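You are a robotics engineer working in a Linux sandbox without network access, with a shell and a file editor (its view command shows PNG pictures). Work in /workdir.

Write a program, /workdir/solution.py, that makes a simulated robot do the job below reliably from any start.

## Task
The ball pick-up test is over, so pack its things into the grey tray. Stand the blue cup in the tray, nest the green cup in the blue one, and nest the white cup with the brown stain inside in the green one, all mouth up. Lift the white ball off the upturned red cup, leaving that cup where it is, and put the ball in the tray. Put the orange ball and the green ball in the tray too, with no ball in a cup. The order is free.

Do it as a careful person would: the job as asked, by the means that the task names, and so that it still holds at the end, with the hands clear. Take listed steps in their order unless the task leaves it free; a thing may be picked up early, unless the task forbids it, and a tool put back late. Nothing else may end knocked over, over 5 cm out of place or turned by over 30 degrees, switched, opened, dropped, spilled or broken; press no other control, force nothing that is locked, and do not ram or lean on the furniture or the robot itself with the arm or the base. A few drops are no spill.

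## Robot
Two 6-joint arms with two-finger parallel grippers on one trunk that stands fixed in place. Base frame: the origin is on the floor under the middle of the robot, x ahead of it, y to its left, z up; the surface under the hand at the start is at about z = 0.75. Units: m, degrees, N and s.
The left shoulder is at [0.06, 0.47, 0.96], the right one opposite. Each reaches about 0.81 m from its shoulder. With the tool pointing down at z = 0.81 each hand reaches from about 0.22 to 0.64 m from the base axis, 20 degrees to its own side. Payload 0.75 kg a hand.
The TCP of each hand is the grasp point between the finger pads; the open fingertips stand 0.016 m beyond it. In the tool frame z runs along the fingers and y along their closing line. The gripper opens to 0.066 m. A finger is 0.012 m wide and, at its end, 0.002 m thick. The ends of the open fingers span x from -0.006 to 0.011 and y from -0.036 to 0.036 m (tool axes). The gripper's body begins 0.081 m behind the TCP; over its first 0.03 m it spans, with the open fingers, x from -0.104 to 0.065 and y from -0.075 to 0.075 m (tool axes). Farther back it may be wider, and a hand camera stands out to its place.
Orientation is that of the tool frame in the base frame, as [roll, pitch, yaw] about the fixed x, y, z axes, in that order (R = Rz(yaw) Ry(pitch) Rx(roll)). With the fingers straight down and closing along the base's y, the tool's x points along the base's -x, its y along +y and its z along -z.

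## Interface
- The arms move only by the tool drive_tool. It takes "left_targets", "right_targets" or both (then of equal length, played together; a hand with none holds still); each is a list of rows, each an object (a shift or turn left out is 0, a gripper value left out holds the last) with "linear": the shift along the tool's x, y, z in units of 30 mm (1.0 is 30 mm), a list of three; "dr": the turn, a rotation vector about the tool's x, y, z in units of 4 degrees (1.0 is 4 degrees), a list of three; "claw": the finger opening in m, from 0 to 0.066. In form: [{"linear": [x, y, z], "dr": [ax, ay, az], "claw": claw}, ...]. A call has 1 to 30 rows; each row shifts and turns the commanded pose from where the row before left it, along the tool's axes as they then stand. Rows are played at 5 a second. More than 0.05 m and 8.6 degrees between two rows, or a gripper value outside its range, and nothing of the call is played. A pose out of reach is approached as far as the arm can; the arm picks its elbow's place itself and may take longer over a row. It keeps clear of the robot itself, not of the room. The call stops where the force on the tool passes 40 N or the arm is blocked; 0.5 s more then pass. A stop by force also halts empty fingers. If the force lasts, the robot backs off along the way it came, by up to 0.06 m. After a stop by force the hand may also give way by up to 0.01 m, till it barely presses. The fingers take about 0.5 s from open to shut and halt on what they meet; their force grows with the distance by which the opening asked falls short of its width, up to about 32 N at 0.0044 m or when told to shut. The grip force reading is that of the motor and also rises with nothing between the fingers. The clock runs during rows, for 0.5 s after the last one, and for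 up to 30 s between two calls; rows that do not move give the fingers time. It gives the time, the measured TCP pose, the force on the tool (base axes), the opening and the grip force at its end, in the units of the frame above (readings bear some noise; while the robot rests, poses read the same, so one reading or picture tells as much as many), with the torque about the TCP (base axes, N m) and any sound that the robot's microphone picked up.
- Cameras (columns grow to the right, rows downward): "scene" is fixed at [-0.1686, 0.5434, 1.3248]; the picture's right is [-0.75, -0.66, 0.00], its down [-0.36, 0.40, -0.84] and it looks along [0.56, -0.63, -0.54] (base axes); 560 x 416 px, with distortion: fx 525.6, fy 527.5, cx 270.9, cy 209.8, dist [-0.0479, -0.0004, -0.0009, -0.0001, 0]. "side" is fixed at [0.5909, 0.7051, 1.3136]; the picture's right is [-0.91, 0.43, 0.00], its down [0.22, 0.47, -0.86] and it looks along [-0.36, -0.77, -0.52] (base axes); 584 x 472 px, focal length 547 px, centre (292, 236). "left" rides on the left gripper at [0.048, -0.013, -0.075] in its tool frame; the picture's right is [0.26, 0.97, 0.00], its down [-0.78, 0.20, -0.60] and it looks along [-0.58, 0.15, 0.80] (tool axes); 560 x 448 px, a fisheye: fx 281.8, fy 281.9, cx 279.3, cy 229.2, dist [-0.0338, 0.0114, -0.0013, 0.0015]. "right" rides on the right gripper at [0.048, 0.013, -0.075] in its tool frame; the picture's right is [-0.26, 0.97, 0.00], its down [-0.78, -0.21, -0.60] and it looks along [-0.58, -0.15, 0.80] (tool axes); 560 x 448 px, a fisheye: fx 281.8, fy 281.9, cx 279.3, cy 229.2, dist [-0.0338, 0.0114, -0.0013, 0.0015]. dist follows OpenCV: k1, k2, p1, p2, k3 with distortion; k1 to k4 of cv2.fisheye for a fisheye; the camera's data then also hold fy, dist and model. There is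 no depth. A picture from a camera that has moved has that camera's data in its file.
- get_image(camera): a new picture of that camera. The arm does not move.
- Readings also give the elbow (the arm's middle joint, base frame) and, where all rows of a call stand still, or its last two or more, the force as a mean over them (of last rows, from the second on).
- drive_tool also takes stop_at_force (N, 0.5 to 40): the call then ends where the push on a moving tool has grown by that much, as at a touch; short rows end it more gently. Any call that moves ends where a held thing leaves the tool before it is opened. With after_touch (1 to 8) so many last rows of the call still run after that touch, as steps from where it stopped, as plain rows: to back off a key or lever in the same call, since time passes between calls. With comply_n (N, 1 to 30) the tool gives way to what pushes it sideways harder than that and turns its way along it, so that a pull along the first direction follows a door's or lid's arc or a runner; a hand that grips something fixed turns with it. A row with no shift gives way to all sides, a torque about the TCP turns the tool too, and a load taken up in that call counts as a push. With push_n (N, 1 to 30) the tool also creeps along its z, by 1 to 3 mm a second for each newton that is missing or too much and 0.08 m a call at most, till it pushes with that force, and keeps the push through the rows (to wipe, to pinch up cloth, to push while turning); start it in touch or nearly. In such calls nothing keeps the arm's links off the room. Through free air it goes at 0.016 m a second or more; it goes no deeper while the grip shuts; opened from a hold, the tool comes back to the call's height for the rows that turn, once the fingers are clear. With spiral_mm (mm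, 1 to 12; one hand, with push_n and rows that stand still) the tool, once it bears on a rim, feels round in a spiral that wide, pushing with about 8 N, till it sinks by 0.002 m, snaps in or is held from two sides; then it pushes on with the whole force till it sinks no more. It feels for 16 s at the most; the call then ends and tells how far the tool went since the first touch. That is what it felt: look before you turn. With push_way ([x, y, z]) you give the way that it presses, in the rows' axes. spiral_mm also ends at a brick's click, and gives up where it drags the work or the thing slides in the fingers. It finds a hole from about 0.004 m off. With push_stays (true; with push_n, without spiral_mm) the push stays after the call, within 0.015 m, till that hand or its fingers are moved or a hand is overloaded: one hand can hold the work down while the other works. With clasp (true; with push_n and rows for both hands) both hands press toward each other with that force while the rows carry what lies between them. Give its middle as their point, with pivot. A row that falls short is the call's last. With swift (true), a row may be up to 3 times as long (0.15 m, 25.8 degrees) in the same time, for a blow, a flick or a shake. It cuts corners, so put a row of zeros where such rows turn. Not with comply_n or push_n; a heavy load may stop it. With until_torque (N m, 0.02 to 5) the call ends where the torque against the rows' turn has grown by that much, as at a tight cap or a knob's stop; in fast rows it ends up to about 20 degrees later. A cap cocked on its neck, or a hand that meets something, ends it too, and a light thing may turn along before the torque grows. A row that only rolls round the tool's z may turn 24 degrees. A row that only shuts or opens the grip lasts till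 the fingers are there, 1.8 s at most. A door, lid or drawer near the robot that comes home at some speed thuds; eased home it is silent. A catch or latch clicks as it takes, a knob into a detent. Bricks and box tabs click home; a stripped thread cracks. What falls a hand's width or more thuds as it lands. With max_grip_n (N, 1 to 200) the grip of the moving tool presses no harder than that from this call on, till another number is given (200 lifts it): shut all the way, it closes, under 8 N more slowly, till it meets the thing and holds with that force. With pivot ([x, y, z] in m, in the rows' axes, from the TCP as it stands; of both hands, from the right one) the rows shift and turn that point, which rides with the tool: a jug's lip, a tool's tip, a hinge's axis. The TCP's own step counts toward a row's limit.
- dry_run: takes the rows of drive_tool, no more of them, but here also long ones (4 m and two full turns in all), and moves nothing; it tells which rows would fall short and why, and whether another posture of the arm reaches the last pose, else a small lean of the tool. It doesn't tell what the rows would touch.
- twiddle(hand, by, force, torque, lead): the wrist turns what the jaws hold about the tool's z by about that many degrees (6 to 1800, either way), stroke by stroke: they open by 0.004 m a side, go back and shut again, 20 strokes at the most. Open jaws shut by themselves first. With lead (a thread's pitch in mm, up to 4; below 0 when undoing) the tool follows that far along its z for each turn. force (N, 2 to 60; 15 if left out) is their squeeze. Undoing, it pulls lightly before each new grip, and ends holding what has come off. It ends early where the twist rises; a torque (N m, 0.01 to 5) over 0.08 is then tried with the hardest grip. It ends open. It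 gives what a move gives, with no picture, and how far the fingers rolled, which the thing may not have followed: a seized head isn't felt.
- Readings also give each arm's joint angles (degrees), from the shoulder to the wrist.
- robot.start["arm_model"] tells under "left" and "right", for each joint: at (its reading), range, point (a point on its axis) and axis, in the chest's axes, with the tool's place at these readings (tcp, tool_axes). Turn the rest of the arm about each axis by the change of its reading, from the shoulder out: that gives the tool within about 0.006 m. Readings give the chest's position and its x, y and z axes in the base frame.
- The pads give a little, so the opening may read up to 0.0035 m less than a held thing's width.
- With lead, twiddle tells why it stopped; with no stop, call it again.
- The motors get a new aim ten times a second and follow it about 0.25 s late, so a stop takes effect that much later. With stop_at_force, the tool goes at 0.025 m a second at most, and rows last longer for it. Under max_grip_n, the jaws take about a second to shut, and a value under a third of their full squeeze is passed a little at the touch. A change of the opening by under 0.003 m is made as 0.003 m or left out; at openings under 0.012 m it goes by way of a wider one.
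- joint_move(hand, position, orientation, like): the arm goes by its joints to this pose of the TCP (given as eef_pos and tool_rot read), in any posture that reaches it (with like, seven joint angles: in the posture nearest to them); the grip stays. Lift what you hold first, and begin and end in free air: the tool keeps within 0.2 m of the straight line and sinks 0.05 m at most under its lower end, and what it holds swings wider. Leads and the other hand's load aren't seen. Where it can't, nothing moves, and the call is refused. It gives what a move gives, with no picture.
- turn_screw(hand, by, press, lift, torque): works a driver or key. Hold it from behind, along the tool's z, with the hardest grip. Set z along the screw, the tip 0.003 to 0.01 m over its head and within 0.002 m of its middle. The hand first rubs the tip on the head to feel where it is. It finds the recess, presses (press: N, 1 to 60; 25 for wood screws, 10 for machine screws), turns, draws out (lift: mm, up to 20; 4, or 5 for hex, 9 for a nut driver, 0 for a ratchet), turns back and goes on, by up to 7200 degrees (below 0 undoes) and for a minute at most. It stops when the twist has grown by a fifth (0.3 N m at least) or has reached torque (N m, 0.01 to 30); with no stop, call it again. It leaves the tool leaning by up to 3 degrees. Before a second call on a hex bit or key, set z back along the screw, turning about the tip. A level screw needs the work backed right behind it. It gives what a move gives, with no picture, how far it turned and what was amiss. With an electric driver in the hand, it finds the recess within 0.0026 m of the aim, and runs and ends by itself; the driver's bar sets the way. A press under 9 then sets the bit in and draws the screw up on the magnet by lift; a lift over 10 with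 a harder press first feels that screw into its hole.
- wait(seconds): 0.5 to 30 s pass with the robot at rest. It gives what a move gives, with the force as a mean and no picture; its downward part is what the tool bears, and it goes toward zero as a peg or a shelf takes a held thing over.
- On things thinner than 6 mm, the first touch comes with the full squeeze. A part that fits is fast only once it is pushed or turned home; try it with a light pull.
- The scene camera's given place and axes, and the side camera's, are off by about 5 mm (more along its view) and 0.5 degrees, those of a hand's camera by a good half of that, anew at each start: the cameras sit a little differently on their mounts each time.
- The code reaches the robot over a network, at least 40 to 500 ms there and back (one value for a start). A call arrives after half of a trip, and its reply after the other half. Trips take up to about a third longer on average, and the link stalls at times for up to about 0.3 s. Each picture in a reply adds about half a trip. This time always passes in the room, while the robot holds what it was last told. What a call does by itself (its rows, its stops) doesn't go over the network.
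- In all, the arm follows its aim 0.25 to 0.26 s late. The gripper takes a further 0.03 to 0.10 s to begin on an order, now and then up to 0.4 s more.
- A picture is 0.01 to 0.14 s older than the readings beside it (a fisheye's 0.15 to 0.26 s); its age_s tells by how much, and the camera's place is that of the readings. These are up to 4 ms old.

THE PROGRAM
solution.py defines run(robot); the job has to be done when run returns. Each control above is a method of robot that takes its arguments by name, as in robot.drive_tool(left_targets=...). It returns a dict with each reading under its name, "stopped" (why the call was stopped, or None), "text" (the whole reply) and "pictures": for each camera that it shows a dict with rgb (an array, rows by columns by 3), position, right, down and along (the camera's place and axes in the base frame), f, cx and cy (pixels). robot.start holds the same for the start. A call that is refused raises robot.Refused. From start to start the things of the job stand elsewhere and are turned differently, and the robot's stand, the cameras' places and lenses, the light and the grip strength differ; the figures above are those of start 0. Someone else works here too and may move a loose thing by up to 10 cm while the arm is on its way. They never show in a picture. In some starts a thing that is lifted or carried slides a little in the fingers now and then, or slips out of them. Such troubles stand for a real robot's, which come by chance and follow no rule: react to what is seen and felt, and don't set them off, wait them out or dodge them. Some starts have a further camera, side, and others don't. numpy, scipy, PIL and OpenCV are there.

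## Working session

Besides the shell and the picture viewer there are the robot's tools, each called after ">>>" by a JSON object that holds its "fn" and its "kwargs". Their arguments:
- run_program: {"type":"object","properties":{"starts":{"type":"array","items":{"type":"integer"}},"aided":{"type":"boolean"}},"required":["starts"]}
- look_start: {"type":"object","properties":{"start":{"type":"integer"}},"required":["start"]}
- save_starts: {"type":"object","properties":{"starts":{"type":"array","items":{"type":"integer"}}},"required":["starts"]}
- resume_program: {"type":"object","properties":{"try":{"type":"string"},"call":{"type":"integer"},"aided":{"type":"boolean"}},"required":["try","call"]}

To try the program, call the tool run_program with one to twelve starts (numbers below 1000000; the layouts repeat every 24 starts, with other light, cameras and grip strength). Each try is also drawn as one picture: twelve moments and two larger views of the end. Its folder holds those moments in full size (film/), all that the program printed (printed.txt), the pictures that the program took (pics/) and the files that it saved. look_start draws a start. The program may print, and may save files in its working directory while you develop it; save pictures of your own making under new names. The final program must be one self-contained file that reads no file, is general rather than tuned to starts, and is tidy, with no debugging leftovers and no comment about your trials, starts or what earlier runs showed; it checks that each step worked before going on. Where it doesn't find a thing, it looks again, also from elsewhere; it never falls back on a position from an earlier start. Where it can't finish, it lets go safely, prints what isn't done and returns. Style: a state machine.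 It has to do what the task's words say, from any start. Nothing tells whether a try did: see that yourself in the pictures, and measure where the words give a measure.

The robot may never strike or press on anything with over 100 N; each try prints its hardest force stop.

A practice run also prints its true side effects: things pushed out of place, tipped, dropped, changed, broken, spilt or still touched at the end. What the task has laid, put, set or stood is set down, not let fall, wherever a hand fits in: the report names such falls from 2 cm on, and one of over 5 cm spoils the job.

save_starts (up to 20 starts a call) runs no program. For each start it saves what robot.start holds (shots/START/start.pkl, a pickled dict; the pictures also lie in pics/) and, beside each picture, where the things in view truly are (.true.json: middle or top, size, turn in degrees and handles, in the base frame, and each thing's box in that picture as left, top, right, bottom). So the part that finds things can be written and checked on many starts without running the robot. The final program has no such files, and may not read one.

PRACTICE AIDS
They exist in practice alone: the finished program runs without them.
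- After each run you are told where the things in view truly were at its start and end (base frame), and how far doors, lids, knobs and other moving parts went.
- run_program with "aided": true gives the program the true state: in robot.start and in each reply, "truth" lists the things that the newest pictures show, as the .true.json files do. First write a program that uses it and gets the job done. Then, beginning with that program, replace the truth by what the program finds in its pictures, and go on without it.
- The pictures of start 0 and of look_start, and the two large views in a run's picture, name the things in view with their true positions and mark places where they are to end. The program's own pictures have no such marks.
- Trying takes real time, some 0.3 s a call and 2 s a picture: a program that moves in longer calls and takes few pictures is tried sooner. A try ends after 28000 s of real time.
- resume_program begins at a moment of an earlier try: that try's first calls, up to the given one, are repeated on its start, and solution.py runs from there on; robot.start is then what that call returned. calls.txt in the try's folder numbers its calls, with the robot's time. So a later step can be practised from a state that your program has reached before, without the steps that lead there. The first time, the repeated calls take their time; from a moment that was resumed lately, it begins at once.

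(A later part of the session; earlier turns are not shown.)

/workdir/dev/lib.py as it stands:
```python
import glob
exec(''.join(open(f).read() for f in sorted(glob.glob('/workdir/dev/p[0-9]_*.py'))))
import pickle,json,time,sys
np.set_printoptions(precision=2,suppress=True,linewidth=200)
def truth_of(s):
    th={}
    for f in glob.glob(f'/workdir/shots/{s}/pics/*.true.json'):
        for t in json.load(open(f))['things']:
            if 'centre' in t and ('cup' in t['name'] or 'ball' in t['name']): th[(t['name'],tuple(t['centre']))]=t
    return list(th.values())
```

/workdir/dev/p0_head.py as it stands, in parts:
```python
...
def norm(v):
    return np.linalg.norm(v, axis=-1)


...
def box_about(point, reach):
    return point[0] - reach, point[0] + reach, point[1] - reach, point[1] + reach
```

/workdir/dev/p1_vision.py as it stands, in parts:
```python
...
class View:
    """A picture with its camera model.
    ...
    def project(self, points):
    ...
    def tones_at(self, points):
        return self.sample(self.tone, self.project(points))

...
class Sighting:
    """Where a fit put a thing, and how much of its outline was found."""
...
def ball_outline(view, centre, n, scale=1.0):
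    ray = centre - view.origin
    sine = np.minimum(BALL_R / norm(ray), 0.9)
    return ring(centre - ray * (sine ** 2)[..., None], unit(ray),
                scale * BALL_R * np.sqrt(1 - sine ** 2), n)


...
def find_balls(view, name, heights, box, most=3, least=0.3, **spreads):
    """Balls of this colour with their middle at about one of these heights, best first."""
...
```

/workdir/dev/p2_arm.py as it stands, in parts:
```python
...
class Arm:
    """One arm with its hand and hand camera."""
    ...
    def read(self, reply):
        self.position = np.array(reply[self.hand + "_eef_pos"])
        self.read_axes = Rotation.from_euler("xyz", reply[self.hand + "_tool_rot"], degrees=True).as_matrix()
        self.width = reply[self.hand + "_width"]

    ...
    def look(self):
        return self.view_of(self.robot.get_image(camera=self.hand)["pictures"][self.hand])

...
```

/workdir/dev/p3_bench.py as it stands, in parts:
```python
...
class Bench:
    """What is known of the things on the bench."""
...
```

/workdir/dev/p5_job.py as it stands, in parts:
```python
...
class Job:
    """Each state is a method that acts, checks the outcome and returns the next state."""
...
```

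```bash
cd /workdir && head -150 runs/006_start0/log.txt | cut -c1-190
```

```text
   0.0 c0   shifts [('[1.0 -1.2 -2.1]', np.float64(0.92)), ('[1.1 -0.3 -2.9]', np.float64(0.96))]
   0.0 c0   SURVEY None left   
   3.1 c1     move left (0.300 0.530 1.080 y0 l0) err [1.2 1.3 0.2] way -1 w66.0 F15
   6.9 c2     move right (0.300 -0.530 1.080 y0 l0) err [-3.6 2.5 -4.3] way 1 w66.0 F11
   6.9 c3     picture #0 side
   6.9 c3       seen tray [333.8 -40.7 750.0] s0.94/0.94 tilt0.0 off[-2.2 -12.7 -0.0]
   6.9 c3       seen green cup [278.2 277.6 793.7] s1.00/1.00 tilt0.0 off[-2.8 -4.4 0.5]
   6.9 c3       seen blue cup [423.6 234.7 793.7] s1.00/1.00 tilt0.0 off[-1.4 -4.3 0.5]
   6.9 c3       seen white cup [340.7 157.1 793.7] s1.00/1.00 tilt0.0 unnamed off[-2.3 -5.9 0.5]
   6.9 c3       seen white ball [587.0 65.1 816.0] s1.00/1.00 off[0.0 -4.9 0.0]
   6.9 c3       seen orange ball [523.4 -104.2 772.0] s1.00/1.00 off[-0.6 -5.2 2.0]
   6.9 c3       seen green ball [338.1 -181.6 772.0] s1.00/1.00 off[-1.9 -7.6 2.0]
   6.9 c4     picture #1 scene
   6.9 c4       seen green ball [340.3 -167.5 772.0] s1.00/1.00 off[0.3 6.5 2.0]
   6.9 c4   CHOOSE None left   []
   6.9 c4   APPROACH blue cup left  (0.423 0.232 0.797 y-108 l0) 
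  15.9 c5     move left (0.438 0.279 0.900 y-108 l0) err [-5.2 -0.2 -1.5] way 1 w66.0 F17
  16.9 c6     move left (0.438 0.279 0.882 y-108 l0) err [1.8 -2.1 1.3] way 1 w66.0 F4
  16.9 c7     picture #2 left
  16.9 c7       seen tray [329.6 -34.9 736.7] s0.99/0.94 tilt3.1 off[-6.4 -6.9 -13.3]
  16.9 c7       seen white cup [338.1 160.8 786.4] s1.00/0.50 tilt0.5 unnamed off[-4.9 -2.2 -6.8]
  16.9 c7       seen blue cup [422.8 240.1 792.2] s1.00/1.00 tilt0.6 off[-2.2 1.1 -1.0]
  16.9 c7       seen green cup [283.1 284.7 796.6] s1.00/0.53 tilt1.3 off[2.1 2.7 3.4]
  16.9 c7     tilt [-1.4  0.2  0. ]
  16.9 c7       seen tray [326.5 -41.7 742.8] s0.99/0.94 tilt0.9 off[-9.5 -13.7 -7.2]
  16.9 c7       seen white cup [338.1 161.6 792.9] s1.00/0.49 tilt0.6 unnamed off[-4.9 -1.4 -0.3]
  16.9 c7       seen blue cup [421.5 238.3 793.4] s1.00/1.00 tilt0.8 off[-3.5 -0.7 0.2]
  16.9 c7       seen green cup [280.8 282.8 797.6] s1.00/0.53 tilt0.6 off[-0.2 0.8 4.4]
  16.9 c7   GRIP blue cup left  (0.421 0.235 0.796 y-108 l0) 
  19.9 c8     move left (0.421 0.235 0.851 y-108 l0) err [3.0 0.8 0.7] way 1 w66.0 F7
  21.3 c9     move left (0.421 0.235 0.826 y-108 l0) err [0.6 0.3 1.6] way 1 w66.0 F7
  21.3 c10    picture #3 left
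  21.3 c10      near blue cup [421.9 237.7 794.0] s0.81/0.81 tilt1.7 off[-3.1 -1.3 0.8] moved[0.4 -0.6 0.6] tool[2.1 -0.0 34.0]
  23.2 c11    move left (0.421 0.235 0.797 y-108 l0) err [1.1 0.1 0.0] way 1 w66.0 F7
  23.2 c12    picture #4 left
  23.2 c12      near blue cup [421.8 237.6 793.9] s0.77/0.75 tilt1.2 off[-3.2 -1.4 0.7] moved[-0.1 -0.1 -0.1] tool[2.4 -1.1 3.1]
  25.9 c13    shut w46.2 3.4
  27.7 c14    move left (0.421 0.235 0.827 y-108 l0) err [-3.2 2.3 -4.0] way -1 w46.2 F9
  27.7 c14  CARRY blue cup left  (0.421 0.235 0.797 y-108 l0) 
  32.5 c15    move left (0.336 0.012 0.859 y-29 l0) err [2.9 2.3 -2.7] way 1 w46.2 F24
  32.5 c16    picture #5 left
  32.5 c16      near blue cup [335.4 14.8 855.4] s0.67/0.39 tilt1.8 off[-1.6 -3.2 2.2] moved[-1.4 -0.5 2.4] tool[3.4 -1.1 0.7]
  32.5 c16      seen tray [334.2 -30.6 750.3] s1.00/0.45 tilt1.0 off[-1.8 -2.6 0.3]
  32.5 c16      seen white cup [342.2 161.1 793.7] s1.00/1.00 tilt0.3 unnamed off[-0.8 -1.9 0.5]
  35.4 c17    move left (0.303 0.012 0.856 y-32 l0) err [2.8 -3.7 5.4] way -1 w46.2 F27
  35.4 c18    picture #6 left
  35.4 c18      near blue cup [304.3 8.8 858.8] s0.89/0.56 tilt2.0 off[-0.7 -3.2 -0.4] moved[1.5 -0.1 -2.2] tool[2.1 -0.5 3.0]
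  35.4 c18      seen tray [334.3 -30.5 749.4] s1.00/0.45 tilt1.0 off[-1.7 -2.5 -0.6]
  35.4 c18      seen white cup [342.5 161.2 793.4] s1.00/1.00 tilt0.3 unnamed off[-0.5 -1.8 0.2]
  35.4 c18  SET_DOWN blue cup left  (0.302 0.012 0.801 y-32 l0) 
  38.0 c19    move left (0.302 0.012 0.837 y-32 l0) err [-1.0 -0.3 0.2] way 1 w46.2 F8
  38.0 c20    picture #7 left
  38.0 c20      near blue cup [299.4 12.8 832.9] s0.93/0.58 tilt2.9 off[-0.6 -3.2 -1.3] moved[0.1 0.2 -1.0] tool[2.1 -0.3 4.0]
  40.3 c21    move left (0.302 0.012 0.803 y-32 l0) err [-0.9 -0.7 -0.1] way 1 w46.2 F8
  42.0 c22  CHECK blue cup left  (0.302 0.012 0.802 y-32 l0) 
  44.0 c23    move left (0.302 0.012 0.862 y-32 l0) err [-2.3 3.0 -4.1] way -1 w66.0 F9
  46.6 c25    move left (0.260 0.039 0.902 y-32 l0) err [2.0 -3.1 2.6] way -1 w66.0 F23
  46.6 c26    picture #8 left
  46.6 c26      seen tray [335.8 -32.5 747.8] s0.98/0.71 tilt3.6 off[-0.2 -4.5 -2.2]
  46.6 c26      seen blue cup [298.5 11.7 798.2] s1.00/1.00 tilt0.8 off[-1.5 -3.3 1.0]
  46.6 c26      seen white ball [301.0 132.6 780.4] s0.87/0.87 off[-286.0 62.6 -35.6]
  46.6 c26    tilt [0.  0.3 0. ]
  46.6 c26      seen tray [339.2 -30.5 748.7] s0.98/0.71 tilt2.3 off[3.2 -2.5 -1.3]
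  46.6 c26      seen blue cup [300.9 13.1 798.8] s1.00/1.00 tilt1.4 off[0.9 -1.9 1.6]
  46.6 c26  CHOOSE blue cup left  (0.302 0.012 0.802 y-32 l0) ['blue cup']
  46.6 c26  APPROACH green cup left  (0.283 0.281 0.801 y-40 l0) 
  50.9 c27    move left (0.245 0.313 0.900 y-40 l0) err [-1.5 -0.2 -1.3] way -1 w66.0 F13
  52.1 c28    move left (0.245 0.313 0.886 y-40 l0) err [1.4 -0.9 4.3] way 1 w66.0 F8
  52.1 c29    picture #9 left
  52.1 c29      seen green cup [281.6 281.8 793.1] s1.00/1.00 tilt0.9 off[0.6 -0.2 -0.1]
  52.1 c29      seen white cup [342.8 161.4 791.4] s1.00/0.75 tilt0.7 unnamed off[-0.2 -1.6 -1.8]
  52.1 c29      seen white ball [590.1 62.5 811.8] s0.97/0.97 off[3.1 -7.5 -4.2]
  52.1 c29  GRIP green cup left  (0.284 0.281 0.796 y-25 l0) 
  54.4 c30    move left (0.284 0.281 0.851 y-25 l0) err [-5.9 4.4 -3.8] way 1 w66.0 F13
  55.9 c31    move left (0.284 0.281 0.826 y-25 l0) err [1.6 -2.3 1.5] way 1 w66.0 F9
  55.9 c32    picture #10 left
  55.9 c32      near green cup [281.0 280.4 794.3] s1.00/1.00 tilt1.6 off[-0.0 -1.6 1.1] moved[-0.6 -1.4 1.2] tool[5.4 -0.0 33.3]
  57.7 c33    move left (0.284 0.279 0.797 y-25 l0) err [4.7 -2.8 3.0] way 1 w66.0 F9
  58.7 c34    move left (0.284 0.279 0.797 y-25 l0) err [-0.1 0.3 -0.5] way 1 w66.0 F8
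  58.7 c35    picture #11 left
  58.7 c35      near green cup [280.4 279.8 793.9] s0.86/0.83 tilt1.4 off[-0.6 -2.2 0.7] moved[-0.6 -0.6 -0.4] tool[3.1 -1.0 2.9]
  61.4 c36    shut w46.2 3.4
  63.3 c37    move left (0.283 0.279 0.827 y-25 l0) err [-3.7 2.3 -3.8] way -1 w46.2 F11
  63.3 c37  CARRY green cup left  (0.283 0.279 0.797 y-25 l0) 
  69.1 c38    move left (0.302 0.010 0.869 y-62 l0) err [0.6 2.6 -2.9] way 1 w46.2 F23
  69.1 c39    picture #12 left
  69.1 c39      near green cup [300.7 13.9 863.2] s0.93/0.57 tilt0.4 off[-1.3 -3.1 0.0] moved[-0.8 -1.9 0.4] tool[1.8 -1.5 2.5]
  69.1 c39      seen tray [335.9 -30.0 748.8] s0.96/0.54 tilt0.8 off[-0.1 -2.0 -1.2]
  69.1 c39      seen white cup [343.9 163.1 794.7] s1.00/0.44 tilt1.6 unnamed off[0.9 0.1 1.5]
  69.1 c39      seen blue cup [298.7 13.1 799.9] s1.00/0.44 tilt2.1 off[-1.3 -1.9 2.7]
  69.1 c39      seen white ball [309.6 128.8 784.2] s0.97/0.47 off[-277.4 58.8 -31.8]
  69.1 c39  SET_DOWN green cup left  (0.301 0.012 0.818 y-62 l0) 
  71.2 c40    move left (0.301 0.012 0.854 y-62 l0) err [1.2 -0.8 2.2] way 1 w46.2 F11
  72.5 c41    move left (0.301 0.012 0.854 y-62 l0) err [0.9 -3.5 1.9] way -1 w46.2 F26
  73.5 c42    move left (0.301 0.012 0.854 y-62 l0) err [-0.7 -0.3 0.0] way -1 w46.2 F19
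  73.5 c43    picture #13 left
  73.5 c43      near green cup [294.1 14.4 860.8] s0.81/0.47 tilt10.7 off[-4.9 -1.6 9.6] moved[-3.9 1.6 8.8] tool[5.0 -4.3 -6.3]
  73.5 c43      near green cup [298.7 12.8 799.3] s1.00/0.22 tilt1.0 off[-1.3 -2.2 2.1] moved[0.0 -0.3 -0.7] tool[1.8 -0.8 55.2]
  75.0 c44    move left (0.305 0.010 0.855 y-62 l0) err [-3.0 2.4 -3.2] way 1 w46.2 F23
  76.1 c45    move left (0.305 0.010 0.855 y-62 l0) err [1.0 -0.4 -0.6] way 1 w46.2 F23
  76.1 c46    picture #14 left
  76.1 c46      near green cup [303.7 10.9 851.7] s0.95/0.57 tilt0.4 off[-1.3 -3.1 -0.5] moved[3.9 -1.5 -9.3] tool[1.8 -1.5 3.0]
  76.1 c46      near green cup [298.7 12.9 800.1] s1.00/0.44 tilt1.8 off[-1.3 -2.1 2.9] moved[-0.1 0.1 0.9] tool[5.6 -5.1 54.6]
  77.6 c47    move left (0.301 0.012 0.856 y-62 l0) err [5.5 -3.1 3.6] way -1 w46.2 F27
  78.6 c48    move left (0.301 0.012 0.856 y-62 l0) err [0.3 -0.3 0.3] way -1 w46.2 F25
  78.6 c49    picture #15 left
  78.6 c49      near green cup [293.6 14.7 864.7] s0.70/0.39 tilt9.9 off[-6.4 -0.3 11.5] moved[-5.3 2.1 11.2] tool[6.1 -5.2 -8.2]
  78.6 c49      near green cup [299.8 12.6 795.9] s1.00/0.17 tilt0.4 off[-0.2 -2.4 -1.3] moved[1.2 -0.3 -4.2] tool[1.6 -0.9 60.6]
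  81.3 c50    move left (0.307 0.010 0.816 y-62 l0) err [-3.7 1.3 0.8] way 1 w46.2 F8
  82.5 c51    move left (0.307 0.010 0.816 y-62 l0) err [-2.4 2.2 -0.8] way 1 w46.2 F22
  83.6 c52    move left (0.307 0.010 0.816 y-62 l0) err [1.0 0.0 -0.8] way 1 w46.2 F23
  85.6 c53  CHECK green cup left  (0.307 0.010 0.816 y-62 l0) 
  87.9 c54    move left (0.307 0.010 0.876 y-62 l0) err [1.6 1.0 -5.7] way -1 w66.0 F9
  90.5 c56    move left (0.284 0.054 0.916 y-62 l0) err [1.3 -3.6 3.9] way -1 w66.0 F22
  90.5 c57    picture #16 left
  90.5 c57      seen tray [337.1 -30.1 748.1] s0.99/0.99 tilt2.1 off[1.1 -2.1 -1.9]
  90.5 c57      seen blue cup [304.6 12.4 805.4] s1.00/1.00 tilt0.5 off[-0.4 -0.6 1.2]
  90.5 c57    tilt [-0.6 -0.5  0. ]
  90.5 c57      seen tray [336.6 -33.2 749.4] s0.99/0.99 tilt1.1 off[0.6 -5.2 -0.6]
  90.5 c57      seen blue cup [304.1 10.4 806.2] s1.00/1.00 tilt0.3 off[-0.9 -2.6 2.0]
  90.5 c57  CHOOSE green cup left  (0.307 0.010 0.816 y-62 l0) ['blue cup', 'green cup']
  90.5 c57  APPROACH white cup left  (0.343 0.160 0.798 y-107 l0) 
  94.6 c58    move left (0.358 0.208 0.900 y-107 l0) err [-1.9 0.7 2.1] way -1 w66.0 F18
  95.8 c59    move left (0.358 0.208 0.883 y-107 l0) err [1.6 0.2 3.5] way 1 w66.0 F7
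  95.8 c60    picture #17 left
  95.8 c60      seen tray [332.7 -39.2 742.3] s0.88/0.88 tilt0.9 off[-3.3 -11.2 -7.7]
  95.8 c60      seen white cup [340.8 161.2 792.3] s1.00/1.00 tilt1.0 off[-2.2 -1.8 -0.9]
  95.8 c60      seen green cup [301.4 10.8 801.9] s1.00/1.00 tilt0.3 off[-3.6 -2.2 -2.3]
  95.8 c60  GRIP white cup left  (0.340 0.158 0.795 y-108 l0) 
  98.4 c61    move left (0.340 0.158 0.850 y-108 l0) err [-3.2 4.1 -5.2] way 1 w66.0 F15
  99.9 c62    move left (0.340 0.158 0.825 y-108 l0) err [2.0 -1.8 -0.0] way 1 w66.0 F10
  99.9 c63    picture #18 left
  99.9 c63      near white cup [340.4 161.1 794.2] s0.89/0.89 tilt1.8 off[-2.6 -1.9 1.0] moved[-0.5 -0.2 1.9] tool[3.8 -2.9 31.0]
 101.5 c64    move left (0.339 0.158 0.797 y-108 l0) err [2.6 -2.6 4.1] way 1 w66.0 F7
 102.6 c65    move left (0.339 0.158 0.797 y-108 l0) err [0.5 -0.1 -1.2] way 1 w66.0 F4
 102.6 c66    picture #19 left
 102.6 c66      near white cup [339.6 161.3 794.5] s0.78/0.74 tilt2.0 off[-3.4 -1.7 1.3] moved[-0.8 0.2 0.2] tool[3.0 -1.3 1.5]
 105.2 c67    shut w46.2 3.3
 107.1 c68    move left (0.339 0.158 0.827 y-108 l0) err [-2.6 2.9 -4.5] way -1 w46.2 F10
 107.1 c68  CARRY white cup left  (0.339 0.158 0.797 y-108 l0) 
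 111.3 c69    move left (0.303 0.008 0.870 y-62 l-0) err [1.0 -2.2 -0.5] way 1 w46.2 F24
 111.3 c70    picture #20 left
 111.3 c70      near white cup [301.3 7.4 869.6] s0.90/0.53 tilt1.6 off[-1.7 -3.6 1.4] moved[-1.0 -1.3 1.2] tool[2.3 -1.5 0.3]
 111.3 c70      seen tray [335.3 -31.4 750.0] s0.93/0.50 tilt1.2 off[-0.7 -3.4 -0.0]
 111.3 c70      seen green cup [303.4 10.4 804.7] s1.00/0.44 tilt2.4 off[-1.6 -2.6 0.5]
 111.3 c70  SET_DOWN white cup left  (0.306 0.009 0.821 y-62 l-0) 
 113.5 c71    move left (0.306 0.009 0.857 y-62 l-0) err [-0.8 -2.2 1.8] way 1 w46.2 F9
 114.5 c72    move left (0.306 0.009 0.857 y-62 l-0) err [0.2 -0.4 0.0] way 1 w46.2 F10
 114.5 c73    picture #21 left
 114.5 c73      near white cup [303.4 10.0 856.9] s0.93/0.54 tilt1.6 off[-1.6 -3.0 0.7] moved[-0.2 0.0 0.2] tool[2.4 -1.7 0.2]
```

```bash
cd /workdir && sed -n 151,290p runs/006_start0/log.txt | grep -v "picture #" | cut -c1-150; ls -la --time-style=full-iso runs/006_start0 | head -20
```

```text
 114.5 c73      near white cup [303.2 10.6 806.0] s1.00/0.39 tilt1.7 off[-1.8 -2.4 1.8] moved[-0.2 0.2 1.3] tool[3.0 -1.6 51.1]
 116.9 c74    move left (0.306 0.009 0.826 y-62 l-0) err [0.5 0.4 2.1] way 1 w46.2 F7
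 118.3 c75  CHECK white cup left  (0.306 0.009 0.826 y-62 l-0) 
 120.3 c76    move left (0.306 0.009 0.886 y-62 l-0) err [-1.4 2.7 -3.6] way -1 w66.0 F10
 123.0 c78    move left (0.282 0.053 0.926 y-62 l-0) err [1.4 -2.8 4.0] way -1 w66.0 F23
 123.0 c79      seen tray [336.8 -32.8 749.0] s0.97/0.97 tilt1.1 off[0.8 -4.8 -1.0]
 123.0 c79      seen green cup [304.7 10.3 811.2] s1.00/1.00 tilt0.1 off[-0.3 -2.7 1.0]
 123.0 c79  CHOOSE white cup left  (0.306 0.009 0.826 y-62 l-0) ['blue cup', 'green cup', 'white cup']
 123.0 c79  APPROACH white ball left  (0.311 0.126 0.791 y-54 l0) 
 125.9 c80    move left (0.282 0.167 0.900 y-54 l0) err [2.6 1.0 1.0] way -1 w66.0 F18
 127.4 c81    move left (0.282 0.167 0.876 y-54 l0) err [0.9 0.3 1.0] way 1 w66.0 F8
 127.4 c82      seen nothing
 127.4 c82  CHOOSE white ball left  (0.311 0.126 0.791 y-54 l0) ['blue cup', 'green cup', 'white cup']
 127.4 c82  SEARCH white ball left  (0.311 0.126 0.791 y-54 l0) 
 127.4 c82  SURVEY white ball left  (0.311 0.126 0.791 y-54 l0) 
 129.9 c83    move left (0.283 0.167 0.900 y-54 l0) err [-4.1 3.7 -5.3] way -1 w66.0 F11
 133.1 c84    move left (0.300 0.530 1.080 y0 l0) err [-2.2 -3.0 -1.1] way 1 w66.0 F15
 133.1 c85      seen tray [332.4 -40.4 750.0] s0.81/0.81 tilt0.0 off[-3.6 -12.4 -0.0]
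 133.1 c85      seen white cup [302.9 6.2 810.7] s0.96/0.96 tilt0.0 off[-2.1 -6.8 0.5]
 133.1 c85      seen white ball [587.1 65.3 816.0] s1.00/1.00 off[0.1 -4.7 0.0]
 133.1 c85      seen orange ball [523.5 -104.3 772.0] s1.00/1.00 off[-0.5 -5.3 2.0]
 133.1 c85      seen green ball [338.2 -181.5 772.0] s1.00/1.00 off[-1.8 -7.5 2.0]
 133.1 c86      seen white cup [307.0 14.4 810.7] s1.00/1.00 tilt0.0 off[2.0 1.4 0.5]
 133.1 c86      seen green ball [340.4 -167.7 772.0] s1.00/1.00 off[0.4 6.3 2.0]
 133.1 c86  CHOOSE white ball left  (0.311 0.126 0.791 y-54 l0) ['blue cup', 'green cup', 'white cup']
 133.1 c86  APPROACH white ball left  (0.586 0.066 0.824 y-38 l30) 
 141.1 c87    move left (0.547 0.096 0.909 y-38 l30) err [-1.8 -0.3 1.2] way 1 w66.0 F24
 141.1 c88      seen white ball [585.3 65.6 818.0] s1.00/1.00 off[-1.7 -4.4 2.0]
 141.1 c88  GRIP white ball left  (0.585 0.066 0.826 y-38 l30) 
 143.8 c89    move left (0.585 0.066 0.881 y-38 l30) err [0.2 -2.5 -0.6] way 1 w66.0 F32
 145.2 c90    move left (0.585 0.066 0.856 y-38 l30) err [2.4 0.5 7.2] way 1 w66.0 F10
 146.2 c91    move left (0.585 0.066 0.856 y-38 l30) err [1.2 1.4 -2.2] way 1 w66.0 F5
 146.2 c92      near white ball [584.4 66.0 817.5] s1.00/1.00 off[-2.6 -4.0 1.5] moved[-0.8 0.3 -0.5] tool[17.9 -2.2 31.0]
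 147.9 c93    move left (0.584 0.067 0.825 y-38 l30) err [2.1 -0.8 0.1] way 1 w66.0 F8
 147.9 c94      near white ball [584.1 65.9 817.3] s0.98/0.98 off[-2.9 -4.1 1.3] moved[-0.4 -0.1 -0.2] tool[5.2 -1.0 6.0]
 149.4 c95    move left (0.583 0.066 0.825 y-38 l30) err [-0.1 1.0 2.2] way -1 w66.0 F33
 152.7 c96    shut w35.7 3.9
 154.2 c97    move left (0.583 0.066 0.855 y-38 l30) err [-1.2 -0.0 -6.0] way -1 w35.7 F9
 154.2 c97  CARRY white ball left  (0.583 0.066 0.825 y-38 l30) 
 159.2 c98    move left (0.341 -0.032 0.852 y-46 l5) err [2.1 3.0 -1.6] way 1 w35.7 F29
 159.2 c99      near white ball [341.1 -29.1 837.3] s0.68/0.42 off[-0.9 -4.1 -0.7] moved[0.2 -2.1 -3.1] tool[2.2 -1.4 12.5]
 159.2 c99      seen tray [335.3 -31.3 749.3] s1.00/0.41 tilt2.0 off[-0.7 -3.3 -0.7]
 159.2 c99      seen white cup [303.5 9.9 811.4] s1.00/0.69 tilt0.9 off[-1.5 -3.1 1.2]
 163.6 c100   move left (0.359 -0.007 0.854 y2 l0) err [-2.6 -2.3 -0.2] way 1 w35.7 F30
 163.6 c101     near white ball [355.4 -8.5 840.7] s0.74/0.47 off[2.4 -1.5 -2.3] moved[1.2 1.9 -1.1] tool[1.0 0.5 13.6]
 163.6 c101     seen white cup [305.2 10.7 811.1] s0.93/0.93 tilt2.8 off[0.2 -2.3 0.9]
 163.6 c101     seen green ball [340.9 -177.7 771.8] s1.00/0.58 off[0.9 -3.7 1.8]
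 163.6 c101   tilt [-0.9  1.7  0. ]
 163.6 c101     seen white cup [304.3 11.9 812.9] s0.90/0.90 tilt0.2 off[-0.7 -1.1 2.7]
 163.6 c101     seen green ball [338.7 -174.8 767.6] s1.00/0.58 off[-1.3 -0.8 -2.4]
 167.3 c102   move left (0.326 -0.010 0.934 y1 l-1) err [0.8 -0.0 -0.2] way -1 w35.7 F9
 167.3 c103     near white ball [325.7 -9.7 922.1] s0.83/0.50 off[1.7 -0.7 -0.9] moved[-0.2 -0.4 1.6] tool[1.2 0.1 12.0]
 167.3 c103     seen tray [334.8 -25.6 750.0] s1.00/0.65 tilt0.4 off[-1.2 2.4 -0.0]
 167.3 c103     seen white cup [304.0 14.2 813.4] s1.00/1.00 tilt0.3 off[-1.0 1.2 3.2]
 167.3 c103     seen green ball [339.9 -174.2 766.3] s1.00/1.00 off[-0.1 -0.2 -3.7]
 171.4 c104   move left (0.357 -0.002 0.864 y2 l0) err [-3.5 -1.5 1.1] way 1 w35.7 F28
 171.4 c105     near white ball [352.6 -3.1 851.9] s0.76/0.47 off[1.6 -1.1 -2.1] moved[0.1 0.7 -1.2] tool[1.1 0.9 13.2]
 171.4 c105     seen tray [334.8 -26.8 749.0] s0.95/0.50 tilt0.8 off[-1.2 1.2 -1.0]
 171.4 c105     seen white cup [304.2 12.6 812.5] s1.00/1.00 tilt0.3 off[-0.8 -0.4 2.3]
 171.4 c105     seen green ball [338.7 -174.8 766.6] s1.00/0.72 off[-1.3 -0.8 -3.4]
 171.4 c105 SET_DOWN white ball left  (0.358 -0.005 0.787 y2 l0) 
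 174.2 c106   move left (0.358 -0.005 0.823 y2 l0) err [3.8 1.0 3.3] way 1 w35.7 F8
 175.3 c107   move left (0.358 -0.005 0.823 y2 l0) err [2.5 2.3 -0.6] way 1 w35.7 F5
 176.3 c108   move left (0.358 -0.005 0.823 y2 l0) err [-1.8 0.9 -2.8] way 1 w35.7 F25
 176.3 c109     near white ball [355.0 -3.3 806.8] s0.89/0.55 off[2.0 -1.3 -2.2] moved[0.4 -0.4 -0.4] tool[0.7 0.5 13.6]
 176.3 c109 CARRY white ball left  (0.358 -0.005 0.787 y2 l0) 
 180.1 c110   move left (0.350 -0.022 0.856 y-29 l10) err [0.3 -3.9 3.4] way -1 w35.7 F21
 180.1 c111     near white ball [350.0 -26.1 846.3] s0.81/0.50 off[-1.0 -3.1 0.3] moved[-2.3 -0.3 0.9] tool[2.5 -0.9 12.4]
 180.1 c111     seen tray [332.8 -28.8 750.7] s1.00/0.47 tilt1.5 off[-3.2 -0.8 0.7]
 180.1 c111     seen white cup [303.0 11.2 813.9] s1.00/0.65 tilt2.0 off[-2.0 -1.8 3.7]
 180.1 c111     seen orange ball [523.1 -102.1 765.9] s1.00/1.00 off[-0.9 -3.1 -4.1]
 180.1 c111     seen green ball [337.0 -177.2 767.4] s1.00/0.75 off[-3.0 -3.2 -2.6]
 180.1 c111   tilt [-0.2  0.3  0. ]
 180.1 c111     seen tray [335.3 -30.5 750.4] s1.00/0.47 tilt0.7 off[-0.7 -2.5 0.4]
 180.1 c111     seen white cup [304.3 10.4 811.9] s1.00/0.65 tilt2.5 off[-0.7 -2.6 1.7]
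 180.1 c111     seen orange ball [525.0 -103.4 771.3] s1.00/1.00 off[1.0 -4.4 1.3]
 180.1 c111     seen green ball [339.1 -178.2 769.9] s1.00/0.75 off[-0.9 -4.2 -0.1]
 180.1 c111 SET_DOWN white ball left  (0.353 -0.017 0.786 y-14 l0) 
 183.5 c112   move left (0.353 -0.017 0.822 y-14 l0) err [-1.8 1.9 -4.8] way 1 w35.7 F31
 184.5 c113   move left (0.353 -0.017 0.822 y-14 l0) err [-1.0 -0.0 0.9] way 1 w35.7 F30
 184.5 c114     near white ball [350.8 -17.2 809.4] s0.81/0.50 off[0.8 -2.2 -2.6] moved[1.5 0.4 -1.5] tool[1.1 -0.1 13.9]
 184.5 c114 CARRY white ball left  (0.353 -0.017 0.786 y-14 l0) 
 187.3 c115   move left (0.358 -0.007 0.846 y2 l0) err [0.7 -4.0 3.3] way -1 w35.7 F33
 187.3 c116     near white ball [357.5 -10.4 835.6] s0.74/0.47 off[1.5 -1.4 -2.4] moved[0.1 1.0 0.2] tool[0.9 0.8 13.6]
 187.3 c116     seen white cup [305.3 11.7 811.1] s0.94/0.94 tilt1.6 off[0.3 -1.3 0.9]
 187.3 c116     seen green ball [341.0 -176.5 768.7] s1.00/0.60 off[1.0 -2.5 -1.3]
 187.3 c116   tilt [-0.7  1.4  0. ]
 187.3 c116     seen white cup [304.6 12.0 812.3] s0.96/0.96 tilt0.4 off[-0.4 -1.0 2.1]
 187.3 c116     seen green ball [339.4 -175.5 767.3] s1.00/0.60 off[-0.6 -1.5 -2.7]
 190.7 c117   move left (0.328 -0.012 0.929 y2 l-1) err [2.6 4.0 -5.5] way -1 w35.7 F9
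 190.7 c118     near white ball [329.0 -7.6 911.1] s0.76/0.48 off[1.0 -0.6 -0.9] moved[-0.8 -0.4 1.0] tool[1.8 0.4 12.6]
 190.7 c118     seen tray [335.4 -26.4 749.0] s1.00/0.65 tilt0.7 off[-0.6 1.6 -1.0]
 190.7 c118     seen white cup [304.3 13.6 812.0] s1.00/1.00 tilt1.0 off[-0.7 0.6 1.8]
 190.7 c118     seen green ball [340.2 -174.6 766.1] s1.00/1.00 off[0.2 -0.6 -3.9]
 194.2 c119   move left (0.359 -0.004 0.865 y2 l0) err [-3.5 -0.0 1.7] way 1 w35.7 F29
 194.2 c120     near white ball [353.6 -3.1 853.1] s0.76/0.48 off[1.6 -1.1 -1.9] moved[0.5 0.2 -0.6] tool[1.3 0.6 13.2]
 194.2 c120     seen tray [335.9 -26.7 749.0] s0.95/0.47 tilt1.1 off[-0.1 1.3 -1.0]
 194.2 c120     seen white cup [304.4 12.3 812.6] s0.99/0.99 tilt0.9 off[-0.6 -0.7 2.4]
 194.2 c120     seen green ball [339.2 -175.3 767.1] s1.00/0.70 off[-0.8 -1.3 -2.9]
 194.2 c120 SET_DOWN white ball left  (0.359 -0.004 0.787 y2 l0) 
 197.0 c121   move left (0.359 -0.004 0.823 y2 l0) err [2.0 -3.4 4.6] way 1 w35.7 F8
 198.2 c122   move left (0.359 -0.004 0.823 y2 l0) err [1.0 0.7 -1.4] way -1 w35.7 F31
 198.2 c123     near white ball [358.8 -3.0 807.9] s0.86/0.53 off[1.8 -1.0 -2.1] moved[0.3 -0.0 -0.7] tool[1.0 0.6 13.9]
 198.2 c123 CARRY white ball left  (0.359 -0.004 0.787 y2 l0) 
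 201.2 c124   move left (0.352 -0.015 0.856 y-14 l0) err [-0.4 3.4 -3.1] way 1 w35.7 F29
 201.2 c125     near white ball [349.4 -11.0 839.2] s0.79/0.50 off[0.4 -2.0 -1.8] moved[-1.2 -0.5 0.3] tool[2.0 -0.2 13.6]
 201.2 c125     seen tray [334.3 -28.6 749.4] s0.95/0.47 tilt1.9 off[-1.7 -0.6 -0.6]
 201.2 c125     seen white cup [304.1 11.4 812.4] s1.00/0.99 tilt0.4 off[-0.9 -1.6 2.2]
 201.2 c125     seen green ball [339.0 -176.5 766.7] s1.00/1.00 off[-1.0 -2.5 -3.3]
 201.2 c125 SET_DOWN white ball left  (0.351 -0.016 0.788 y-14 l0) 
 203.5 c126   move left (0.351 -0.016 0.824 y-14 l0) err [1.9 -1.6 4.9] way 1 w35.7 F9
 204.5 c127   move left (0.351 -0.016 0.824 y-14 l0) err [-0.3 1.0 -1.0] way 1 w35.7 F9
 204.5 c128     near white ball [349.9 -14.6 808.3] s0.92/0.58 off[0.9 -2.6 -2.7] moved[0.9 0.1 -0.7] tool[1.1 0.1 14.3]
 204.5 c128 CARRY white ball left  (0.351 -0.016 0.788 y-14 l0) 
 207.4 c129   move left (0.350 -0.023 0.856 y-29 l10) err [-1.1 -1.2 -0.4] way -1 w35.7 F30
 207.4 c130     near white ball [348.7 -25.0 842.6] s0.74/0.47 off[-0.3 -4.0 -0.4] moved[-1.7 -0.3 1.0] tool[2.3 -0.9 13.1]
 207.4 c130     seen tray [333.2 -29.4 750.3] s1.00/0.46 tilt1.6 off[-2.8 -1.4 0.3]
 207.4 c130     seen white cup [303.3 10.8 812.9] s1.00/0.68 tilt2.4 off[-1.7 -2.2 2.7]
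 207.4 c130     seen orange ball [523.0 -102.6 766.9] s1.00/1.00 off[-1.0 -3.6 -3.1]
total 242820
drwxr-xr-x 4 agent agent      4096 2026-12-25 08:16:04.310696336 +0000 .
drwxr-xr-x 8 agent agent      4096 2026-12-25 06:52:52.702696336 +0000 ..
-rw-r--r-- 1 agent agent     40575 1970-01-01 00:00:00.000000000 +0000 calls.txt
drwxr-xr-x 2 agent agent      4096 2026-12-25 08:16:03.818696336 +0000 film
-rw-r--r-- 1 agent agent   1136114 1970-01-01 00:00:00.000000000 +0000 film.png
-rw-r--r-- 1 agent agent    398147 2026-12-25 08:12:25.394696336 +0000 log.txt
-rw-r--r-- 1 agent agent 246919340 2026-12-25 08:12:28.878696336 +0000 looks.pkl
drwxr-xr-x 2 agent agent     49152 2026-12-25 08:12:20.218720606 +0000 pics
-rw-r--r-- 1 agent agent       166 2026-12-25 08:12:28.922696336 +0000 printed.txt
-rw-r--r-- 1 agent agent     69246 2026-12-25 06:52:52.708839428 +0000 solution.py
```

```bash
cd /workdir && cat >> dev/lib.py <<'E'
def load_looks(run): return pickle.load(open(run if run.endswith('.pkl') else f'/workdir/runs/{run}/looks.pkl','rb'))
class _Robot:
    Refused=RuntimeError
    def __init__(s,pic): s.pic=pic
    def get_image(s,camera): return {'pictures':{camera:s.pic}}
def restore(L):
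    """A Job as it stood when that picture was taken."""
    L=copy.deepcopy(L); pic=dict(L['pic']); pic['rgb']=cv2.imdecode(pic['rgb'],1)
    j=Job.__new__(Job); j.robot=_Robot(pic); arms=[]
    for d in L['arms']:
        a=Arm.__new__(Arm); vars(a).update(d); a.robot=j.robot; arms.append(a)
    j.arms=tuple(arms); j.arm=arms[L['camera']=='right']
    def sight(d):
        if d is None: return None
        s=Sighting(None,0,0); vars(s).update(d); return s
    b=Bench(); vars(b).update(L['bench']); b.tray=sight(L['tray']); b.cluttered=np.unpackbits(L['cluttered'])[:b.cluttered.size].reshape(b.cluttered.shape)>0
    j.bench=b; j.name=L['name']; j.goal=L['goal']; j.hold=sight(L['hold']); j.relay=False
    return j,pic
def draw(img,view,pts,col,closed=True,k=1):
    p=view.project(pts)*k+(k-1)/2
    cv2.polylines(img,[np.rint(p*16).astype(np.int32)],closed,col,1,cv2.LINE_AA,4)
def sheet(imgs,cols,out):
    h=max(i.shape[0] for i in imgs); w=max(i.shape[1] for i in imgs); rows=-(-len(imgs)//cols)
    S=np.zeros((rows*h,cols*w,3),np.uint8)
    for n,i in enumerate(imgs): S[n//cols*h:n//cols*h+i.shape[0],n%cols*w:n%cols*w+i.shape[1]]=i
    cv2.imwrite(out,S[...,::-1])
E
cat > dev/see.py <<'E'
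exec(open('/workdir/dev/lib.py').read())
run=sys.argv[1]; Ls=load_looks(run); imgs=[]
for i in sys.argv[2:]:
    L=Ls[int(i)]; img=cv2.imdecode(L['pic']['rgb'],1)
    cv2.putText(img,f"#{i} {L['camera']} {L['state']} {L['name']}",(5,15),0,.5,(255,255,0),1); imgs.append(img)
sheet(imgs,min(3,len(imgs)),'/workdir/view/see.png')
E
python3 - <<'E'
import pickle
L=pickle.load(open('runs/006_start0/looks.pkl','rb'))
pickle.dump(L[:110],open('runs/006_start0/looks.pkl','wb'))
E
rm -rf runs/006_start0/pics; grep -n "picture #" runs/006_start0/log.txt | sed -n '24,36p' | awk '{print $3,$5}' | tr '\n' ' '; python3 dev/see.py 006_start0 8 13 14 29 30 33; df -h /workdir | tail -1; grep -E "STOPPED|TEXT|REFUSED" runs/006_start0/log.txt | head | cut -c1-400
```

```text
c82 #23 c85 #24 c86 #25 c88 #26 c92 #27 c94 #28 c99 #29 c101 #30 c103 #31 c105 #32 c109 #33 c111 #34 c114 #35 /dev/vda        252G  1.7G   80G   3% /
```

View /workdir/view/see.png

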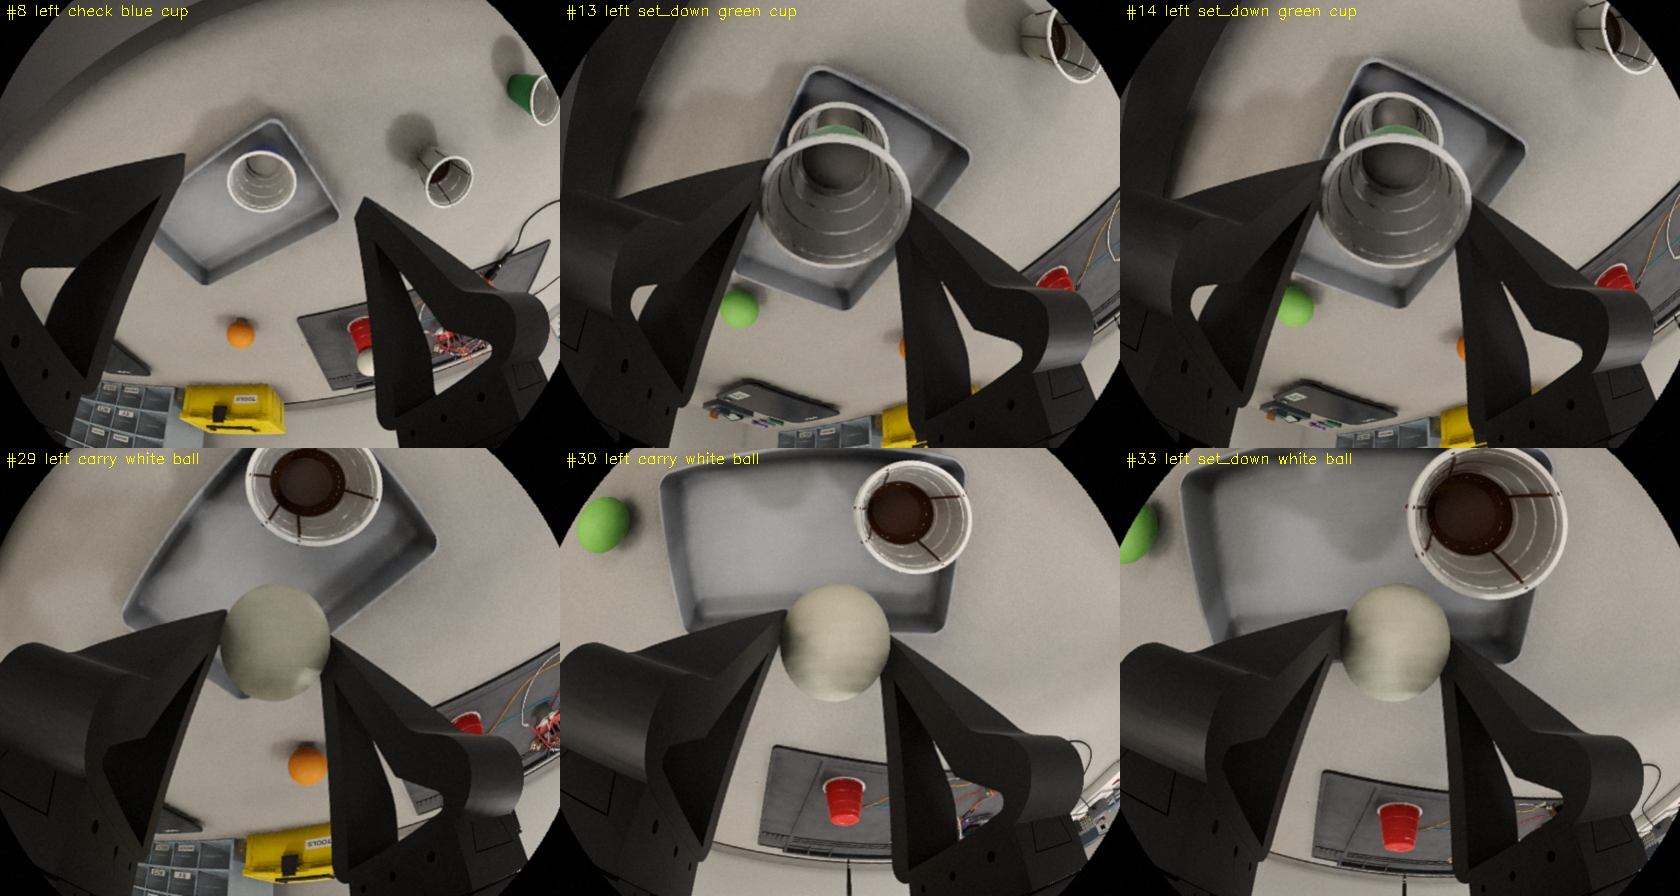

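```bash
cd /workdir && cat > /tmp/w.py <<'E'
exec(open('/workdir/dev/lib.py').read())
Ls=load_looks('006_start0')
def stats(v,b):
    t=v.tones_at(np.vstack([ball_outline(v,b.centre,20,s) for s in (.3,.55,.8)])); t=t[np.isfinite(t[:,0])]
    o=v.tones_at(ball_outline(v,b.centre,20,1.3)); o=o[np.isfinite(o[:,0])]
    return 'in',np.median(t,0),'max',t[:,0].max().round(2),'out',np.median(o,0)
for i,L in enumerate(Ls[:110]):
    if L['camera'] not in('left','right'): continue
    j,pic=restore(L); v=j.arm.look()
    tb=np.array([t['centre'] for t in L['truth'] if 'tennis' in t['name']]+[[0,0,0]])
    for z in (.772,.816):
        for b in find_balls(v,'white ball',z+np.array([-.007,0,.007]),box_about(j.arm.position,.2)):
            e=norm(tb-b.centre).min()
            if b.support>.75 and b.cover>.4 and (i<45 or e<.02): print(i,'TRUE ' if e<.02 else 'false',b.centre,'%.2f %.2f'%(b.support,b.cover),*stats(v,b))
for s in (5,21,15):
    D=pickle.load(open(f'runs/005_start{s}/data.pkl','rb')); st=pickle.load(open(f'shots/{s}/start.pkl','rb'))
    ref={h:View(st['pictures'][h]).bench_tone for h in ('left','right')}
    for d in D[2:]:
        if d['tag'].startswith('ball') and d['o'][2]>.8:
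            v=View(d['pic'],ref[d['h']]); b=find_balls(v,'white ball',d['o'][2]+np.array([-.008,0,.008]),box_about(d['o'],.035),most=1)[0]
            print(s,d['tag'],'%.2f'%b.support,*stats(v,b))
E
python3 /tmp/w.py | cut -c1-160
```

```text
2 false [0.43 0.24 0.78] 0.80 0.80 in [-0.43 -0.   -0.  ] max -0.14 out [0.02 0.   0.  ]
8 false [0.3  0.13 0.78] 0.82 0.82 in [-0.55  0.02 -0.03] max -0.35 out [-0.09 -0.    0.  ]
8 false [0.29 0.02 0.81] 0.80 0.80 in [-0.32  0.01 -0.02] max -0.17 out [-0.2  -0.03  0.04]
8 false [0.3  0.13 0.8 ] 0.85 0.85 in [-0.55  0.02 -0.03] max -0.34 out [-0.07 -0.    0.  ]
9 false [0.34 0.16 0.76] 0.78 0.60 in [-0.53  0.01 -0.04] max -0.1 out [-0.45  0.01 -0.01]
12 false [0.3  0.12 0.81] 0.79 0.45 in [-0.47  0.02 -0.04] max -0.21 out [-0.1  -0.   -0.01]
13 false [0.3  0.12 0.81] 0.81 0.42 in [-0.48  0.02 -0.04] max -0.3 out [-0.09 -0.   -0.  ]
15 false [0.31 0.14 0.76] 0.77 0.55 in [-0.52  0.02 -0.03] max -0.35 out [-0.21  0.   -0.01]
16 false [0.3  0.14 0.8 ] 0.88 0.88 in [-0.5   0.02 -0.03] max -0.34 out [-0.09  0.   -0.  ]
16 false [0.3  0.13 0.8 ] 0.93 0.93 in [-0.5   0.02 -0.03] max -0.35 out [-0.09  0.   -0.  ]
16 false [0.3  0.02 0.81] 0.78 0.78 in [-0.32  0.01 -0.02] max -0.13 out [-0.24 -0.03  0.04]
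26 TRUE  [0.59 0.07 0.82] 1.00 1.00 in [ 0.18 -0.01 -0.04] max 0.28 out [-0.74 -0.    0.03]
27 TRUE  [0.58 0.07 0.82] 1.00 1.00 in [-0.19  0.   -0.09] max 0.11 out [-0.72  0.    0.03]
28 TRUE  [0.58 0.07 0.82] 0.98 0.98 in [-0.13 -0.   -0.09] max 0.25 out [-0.66  0.01 -0.02]
31 false [ 0.43 -0.03  0.76] 0.80 0.47 in [-0.6   0.   -0.11] max -0.22 out [-0.12 -0.   -0.08]
33 TRUE  [ 0.36 -0.    0.81] 0.81 0.50 in [-0.01 -0.   -0.07] max 0.07 out [-0.15 -0.03  0.03]
35 TRUE  [ 0.35 -0.02  0.81] 0.81 0.50 in [-0.08  0.   -0.08] max 0.08 out [-0.08 -0.03  0.04]
36 TRUE  [ 0.36 -0.01  0.84] 0.76 0.48 in [-0.01 -0.   -0.07] max 0.05 out [-0.11 -0.02  0.03]
37 false [ 0.43 -0.02  0.76] 0.77 0.45 in [-0.57  0.   -0.11] max -0.19 out [-0.09 -0.   -0.07]
39 TRUE  [ 0.36 -0.    0.81] 0.86 0.53 in [-0.06 -0.   -0.07] max 0.03 out [-0.2  -0.03  0.04]
41 TRUE  [ 0.35 -0.01  0.81] 0.92 0.58 in [-0.15  0.   -0.09] max 0.02 out [-0.12 -0.03  0.03]
43 TRUE  [ 0.35 -0.02  0.81] 0.81 0.50 in [-0.1   0.   -0.08] max 0.06 out [-0.11 -0.03  0.04]
47 TRUE  [ 0.36 -0.    0.81] 0.81 0.50 in [ 0.04 -0.   -0.07] max 0.12 out [-0.09 -0.02  0.03]
49 TRUE  [ 0.35 -0.02  0.81] 0.84 0.52 in [-0.14  0.   -0.08] max 0.01 out [-0.14 -0.02  0.03]
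53 TRUE  [ 0.36 -0.    0.81] 0.84 0.53 in [ 0.08 -0.   -0.07] max 0.15 out [-0.07 -0.03  0.03]
54 TRUE  [ 0.35 -0.    0.83] 0.78 0.48 in [ 0.01 -0.   -0.07] max 0.09 out [-0.1  -0.03  0.03]
59 TRUE  [ 0.36 -0.01  0.81] 0.81 0.50 in [ 0.04 -0.   -0.07] max 0.11 out [-0.09 -0.02  0.03]
60 TRUE  [ 0.36 -0.    0.83] 0.78 0.48 in [-0.1   0.   -0.07] max -0.03 out [-0.2  -0.02  0.03]
63 TRUE  [ 0.36 -0.    0.81] 0.81 0.50 in [ 0.   -0.   -0.07] max 0.09 out [-0.13 -0.02  0.03]
67 TRUE  [ 0.35 -0.01  0.81] 0.84 0.52 in [-0.14  0.   -0.08] max 0.03 out [-0.13 -0.03  0.03]
68 TRUE  [ 0.36 -0.01  0.83] 0.78 0.48 in [-0.04 -0.   -0.07] max 0.02 out [-0.14 -0.02  0.03]
72 TRUE  [ 0.35 -0.02  0.83] 0.87 0.55 in [-0.12  0.   -0.08] max 0.04 out [-0.07 -0.03  0.03]
75 TRUE  [ 0.35 -0.02  0.8 ] 0.92 0.57 in [-0.17  0.   -0.09] max 0.01 out [-0.14 -0.03  0.04]
81 TRUE  [ 0.36 -0.01  0.81] 0.84 0.53 in [ 0.02 -0.   -0.07] max 0.09 out [-0.11 -0.03  0.04]
82 TRUE  [ 0.35 -0.02  0.83] 0.76 0.48 in [-0.14  0.   -0.08] max 0.02 out [-0.07 -0.03  0.03]
83 TRUE  [ 0.35 -0.01  0.81] 0.84 0.53 in [-0.19  0.   -0.09] max -0.02 out [-0.15 -0.03  0.03]
84 TRUE  [ 0.36 -0.    0.83] 0.79 0.50 in [ 0.02 -0.   -0.07] max 0.08 out [-0.09 -0.02  0.04]
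94 TRUE  [0.24 0.1  0.77] 0.95 0.95 in [ 0.23 -0.01 -0.04] max 0.29 out [-0.13  0.01 -0.02]
95 TRUE  [0.24 0.12 0.77] 0.85 0.85 in [-0.1  -0.01 -0.05] max 0.17 out [-0.22 -0.01  0.01]
98 TRUE  [0.24 0.1  0.77] 1.00 1.00 in [ 0.23 -0.01 -0.04] max 0.27 out [-0.22  0.01 -0.02]
99 TRUE  [0.24 0.1  0.77] 1.00 1.00 in [ 0.02 -0.01 -0.06] max 0.17 out [-0.16  0.01 -0.01]
100 TRUE  [0.24 0.1  0.77] 0.98 0.98 in [ 0.13 -0.   -0.05] max 0.2 out [-0.22  0.   -0.01]
101 TRUE  [0.24 0.11 0.77] 0.85 0.85 in [ 0.02 -0.   -0.06] max 0.09 out [-0.49  0.01 -0.02]
106 TRUE  [ 0.35 -0.02  0.83] 0.85 0.48 in [-0.26  0.   -0.09] max -0.07 out [-0.2  -0.03  0.04]
```

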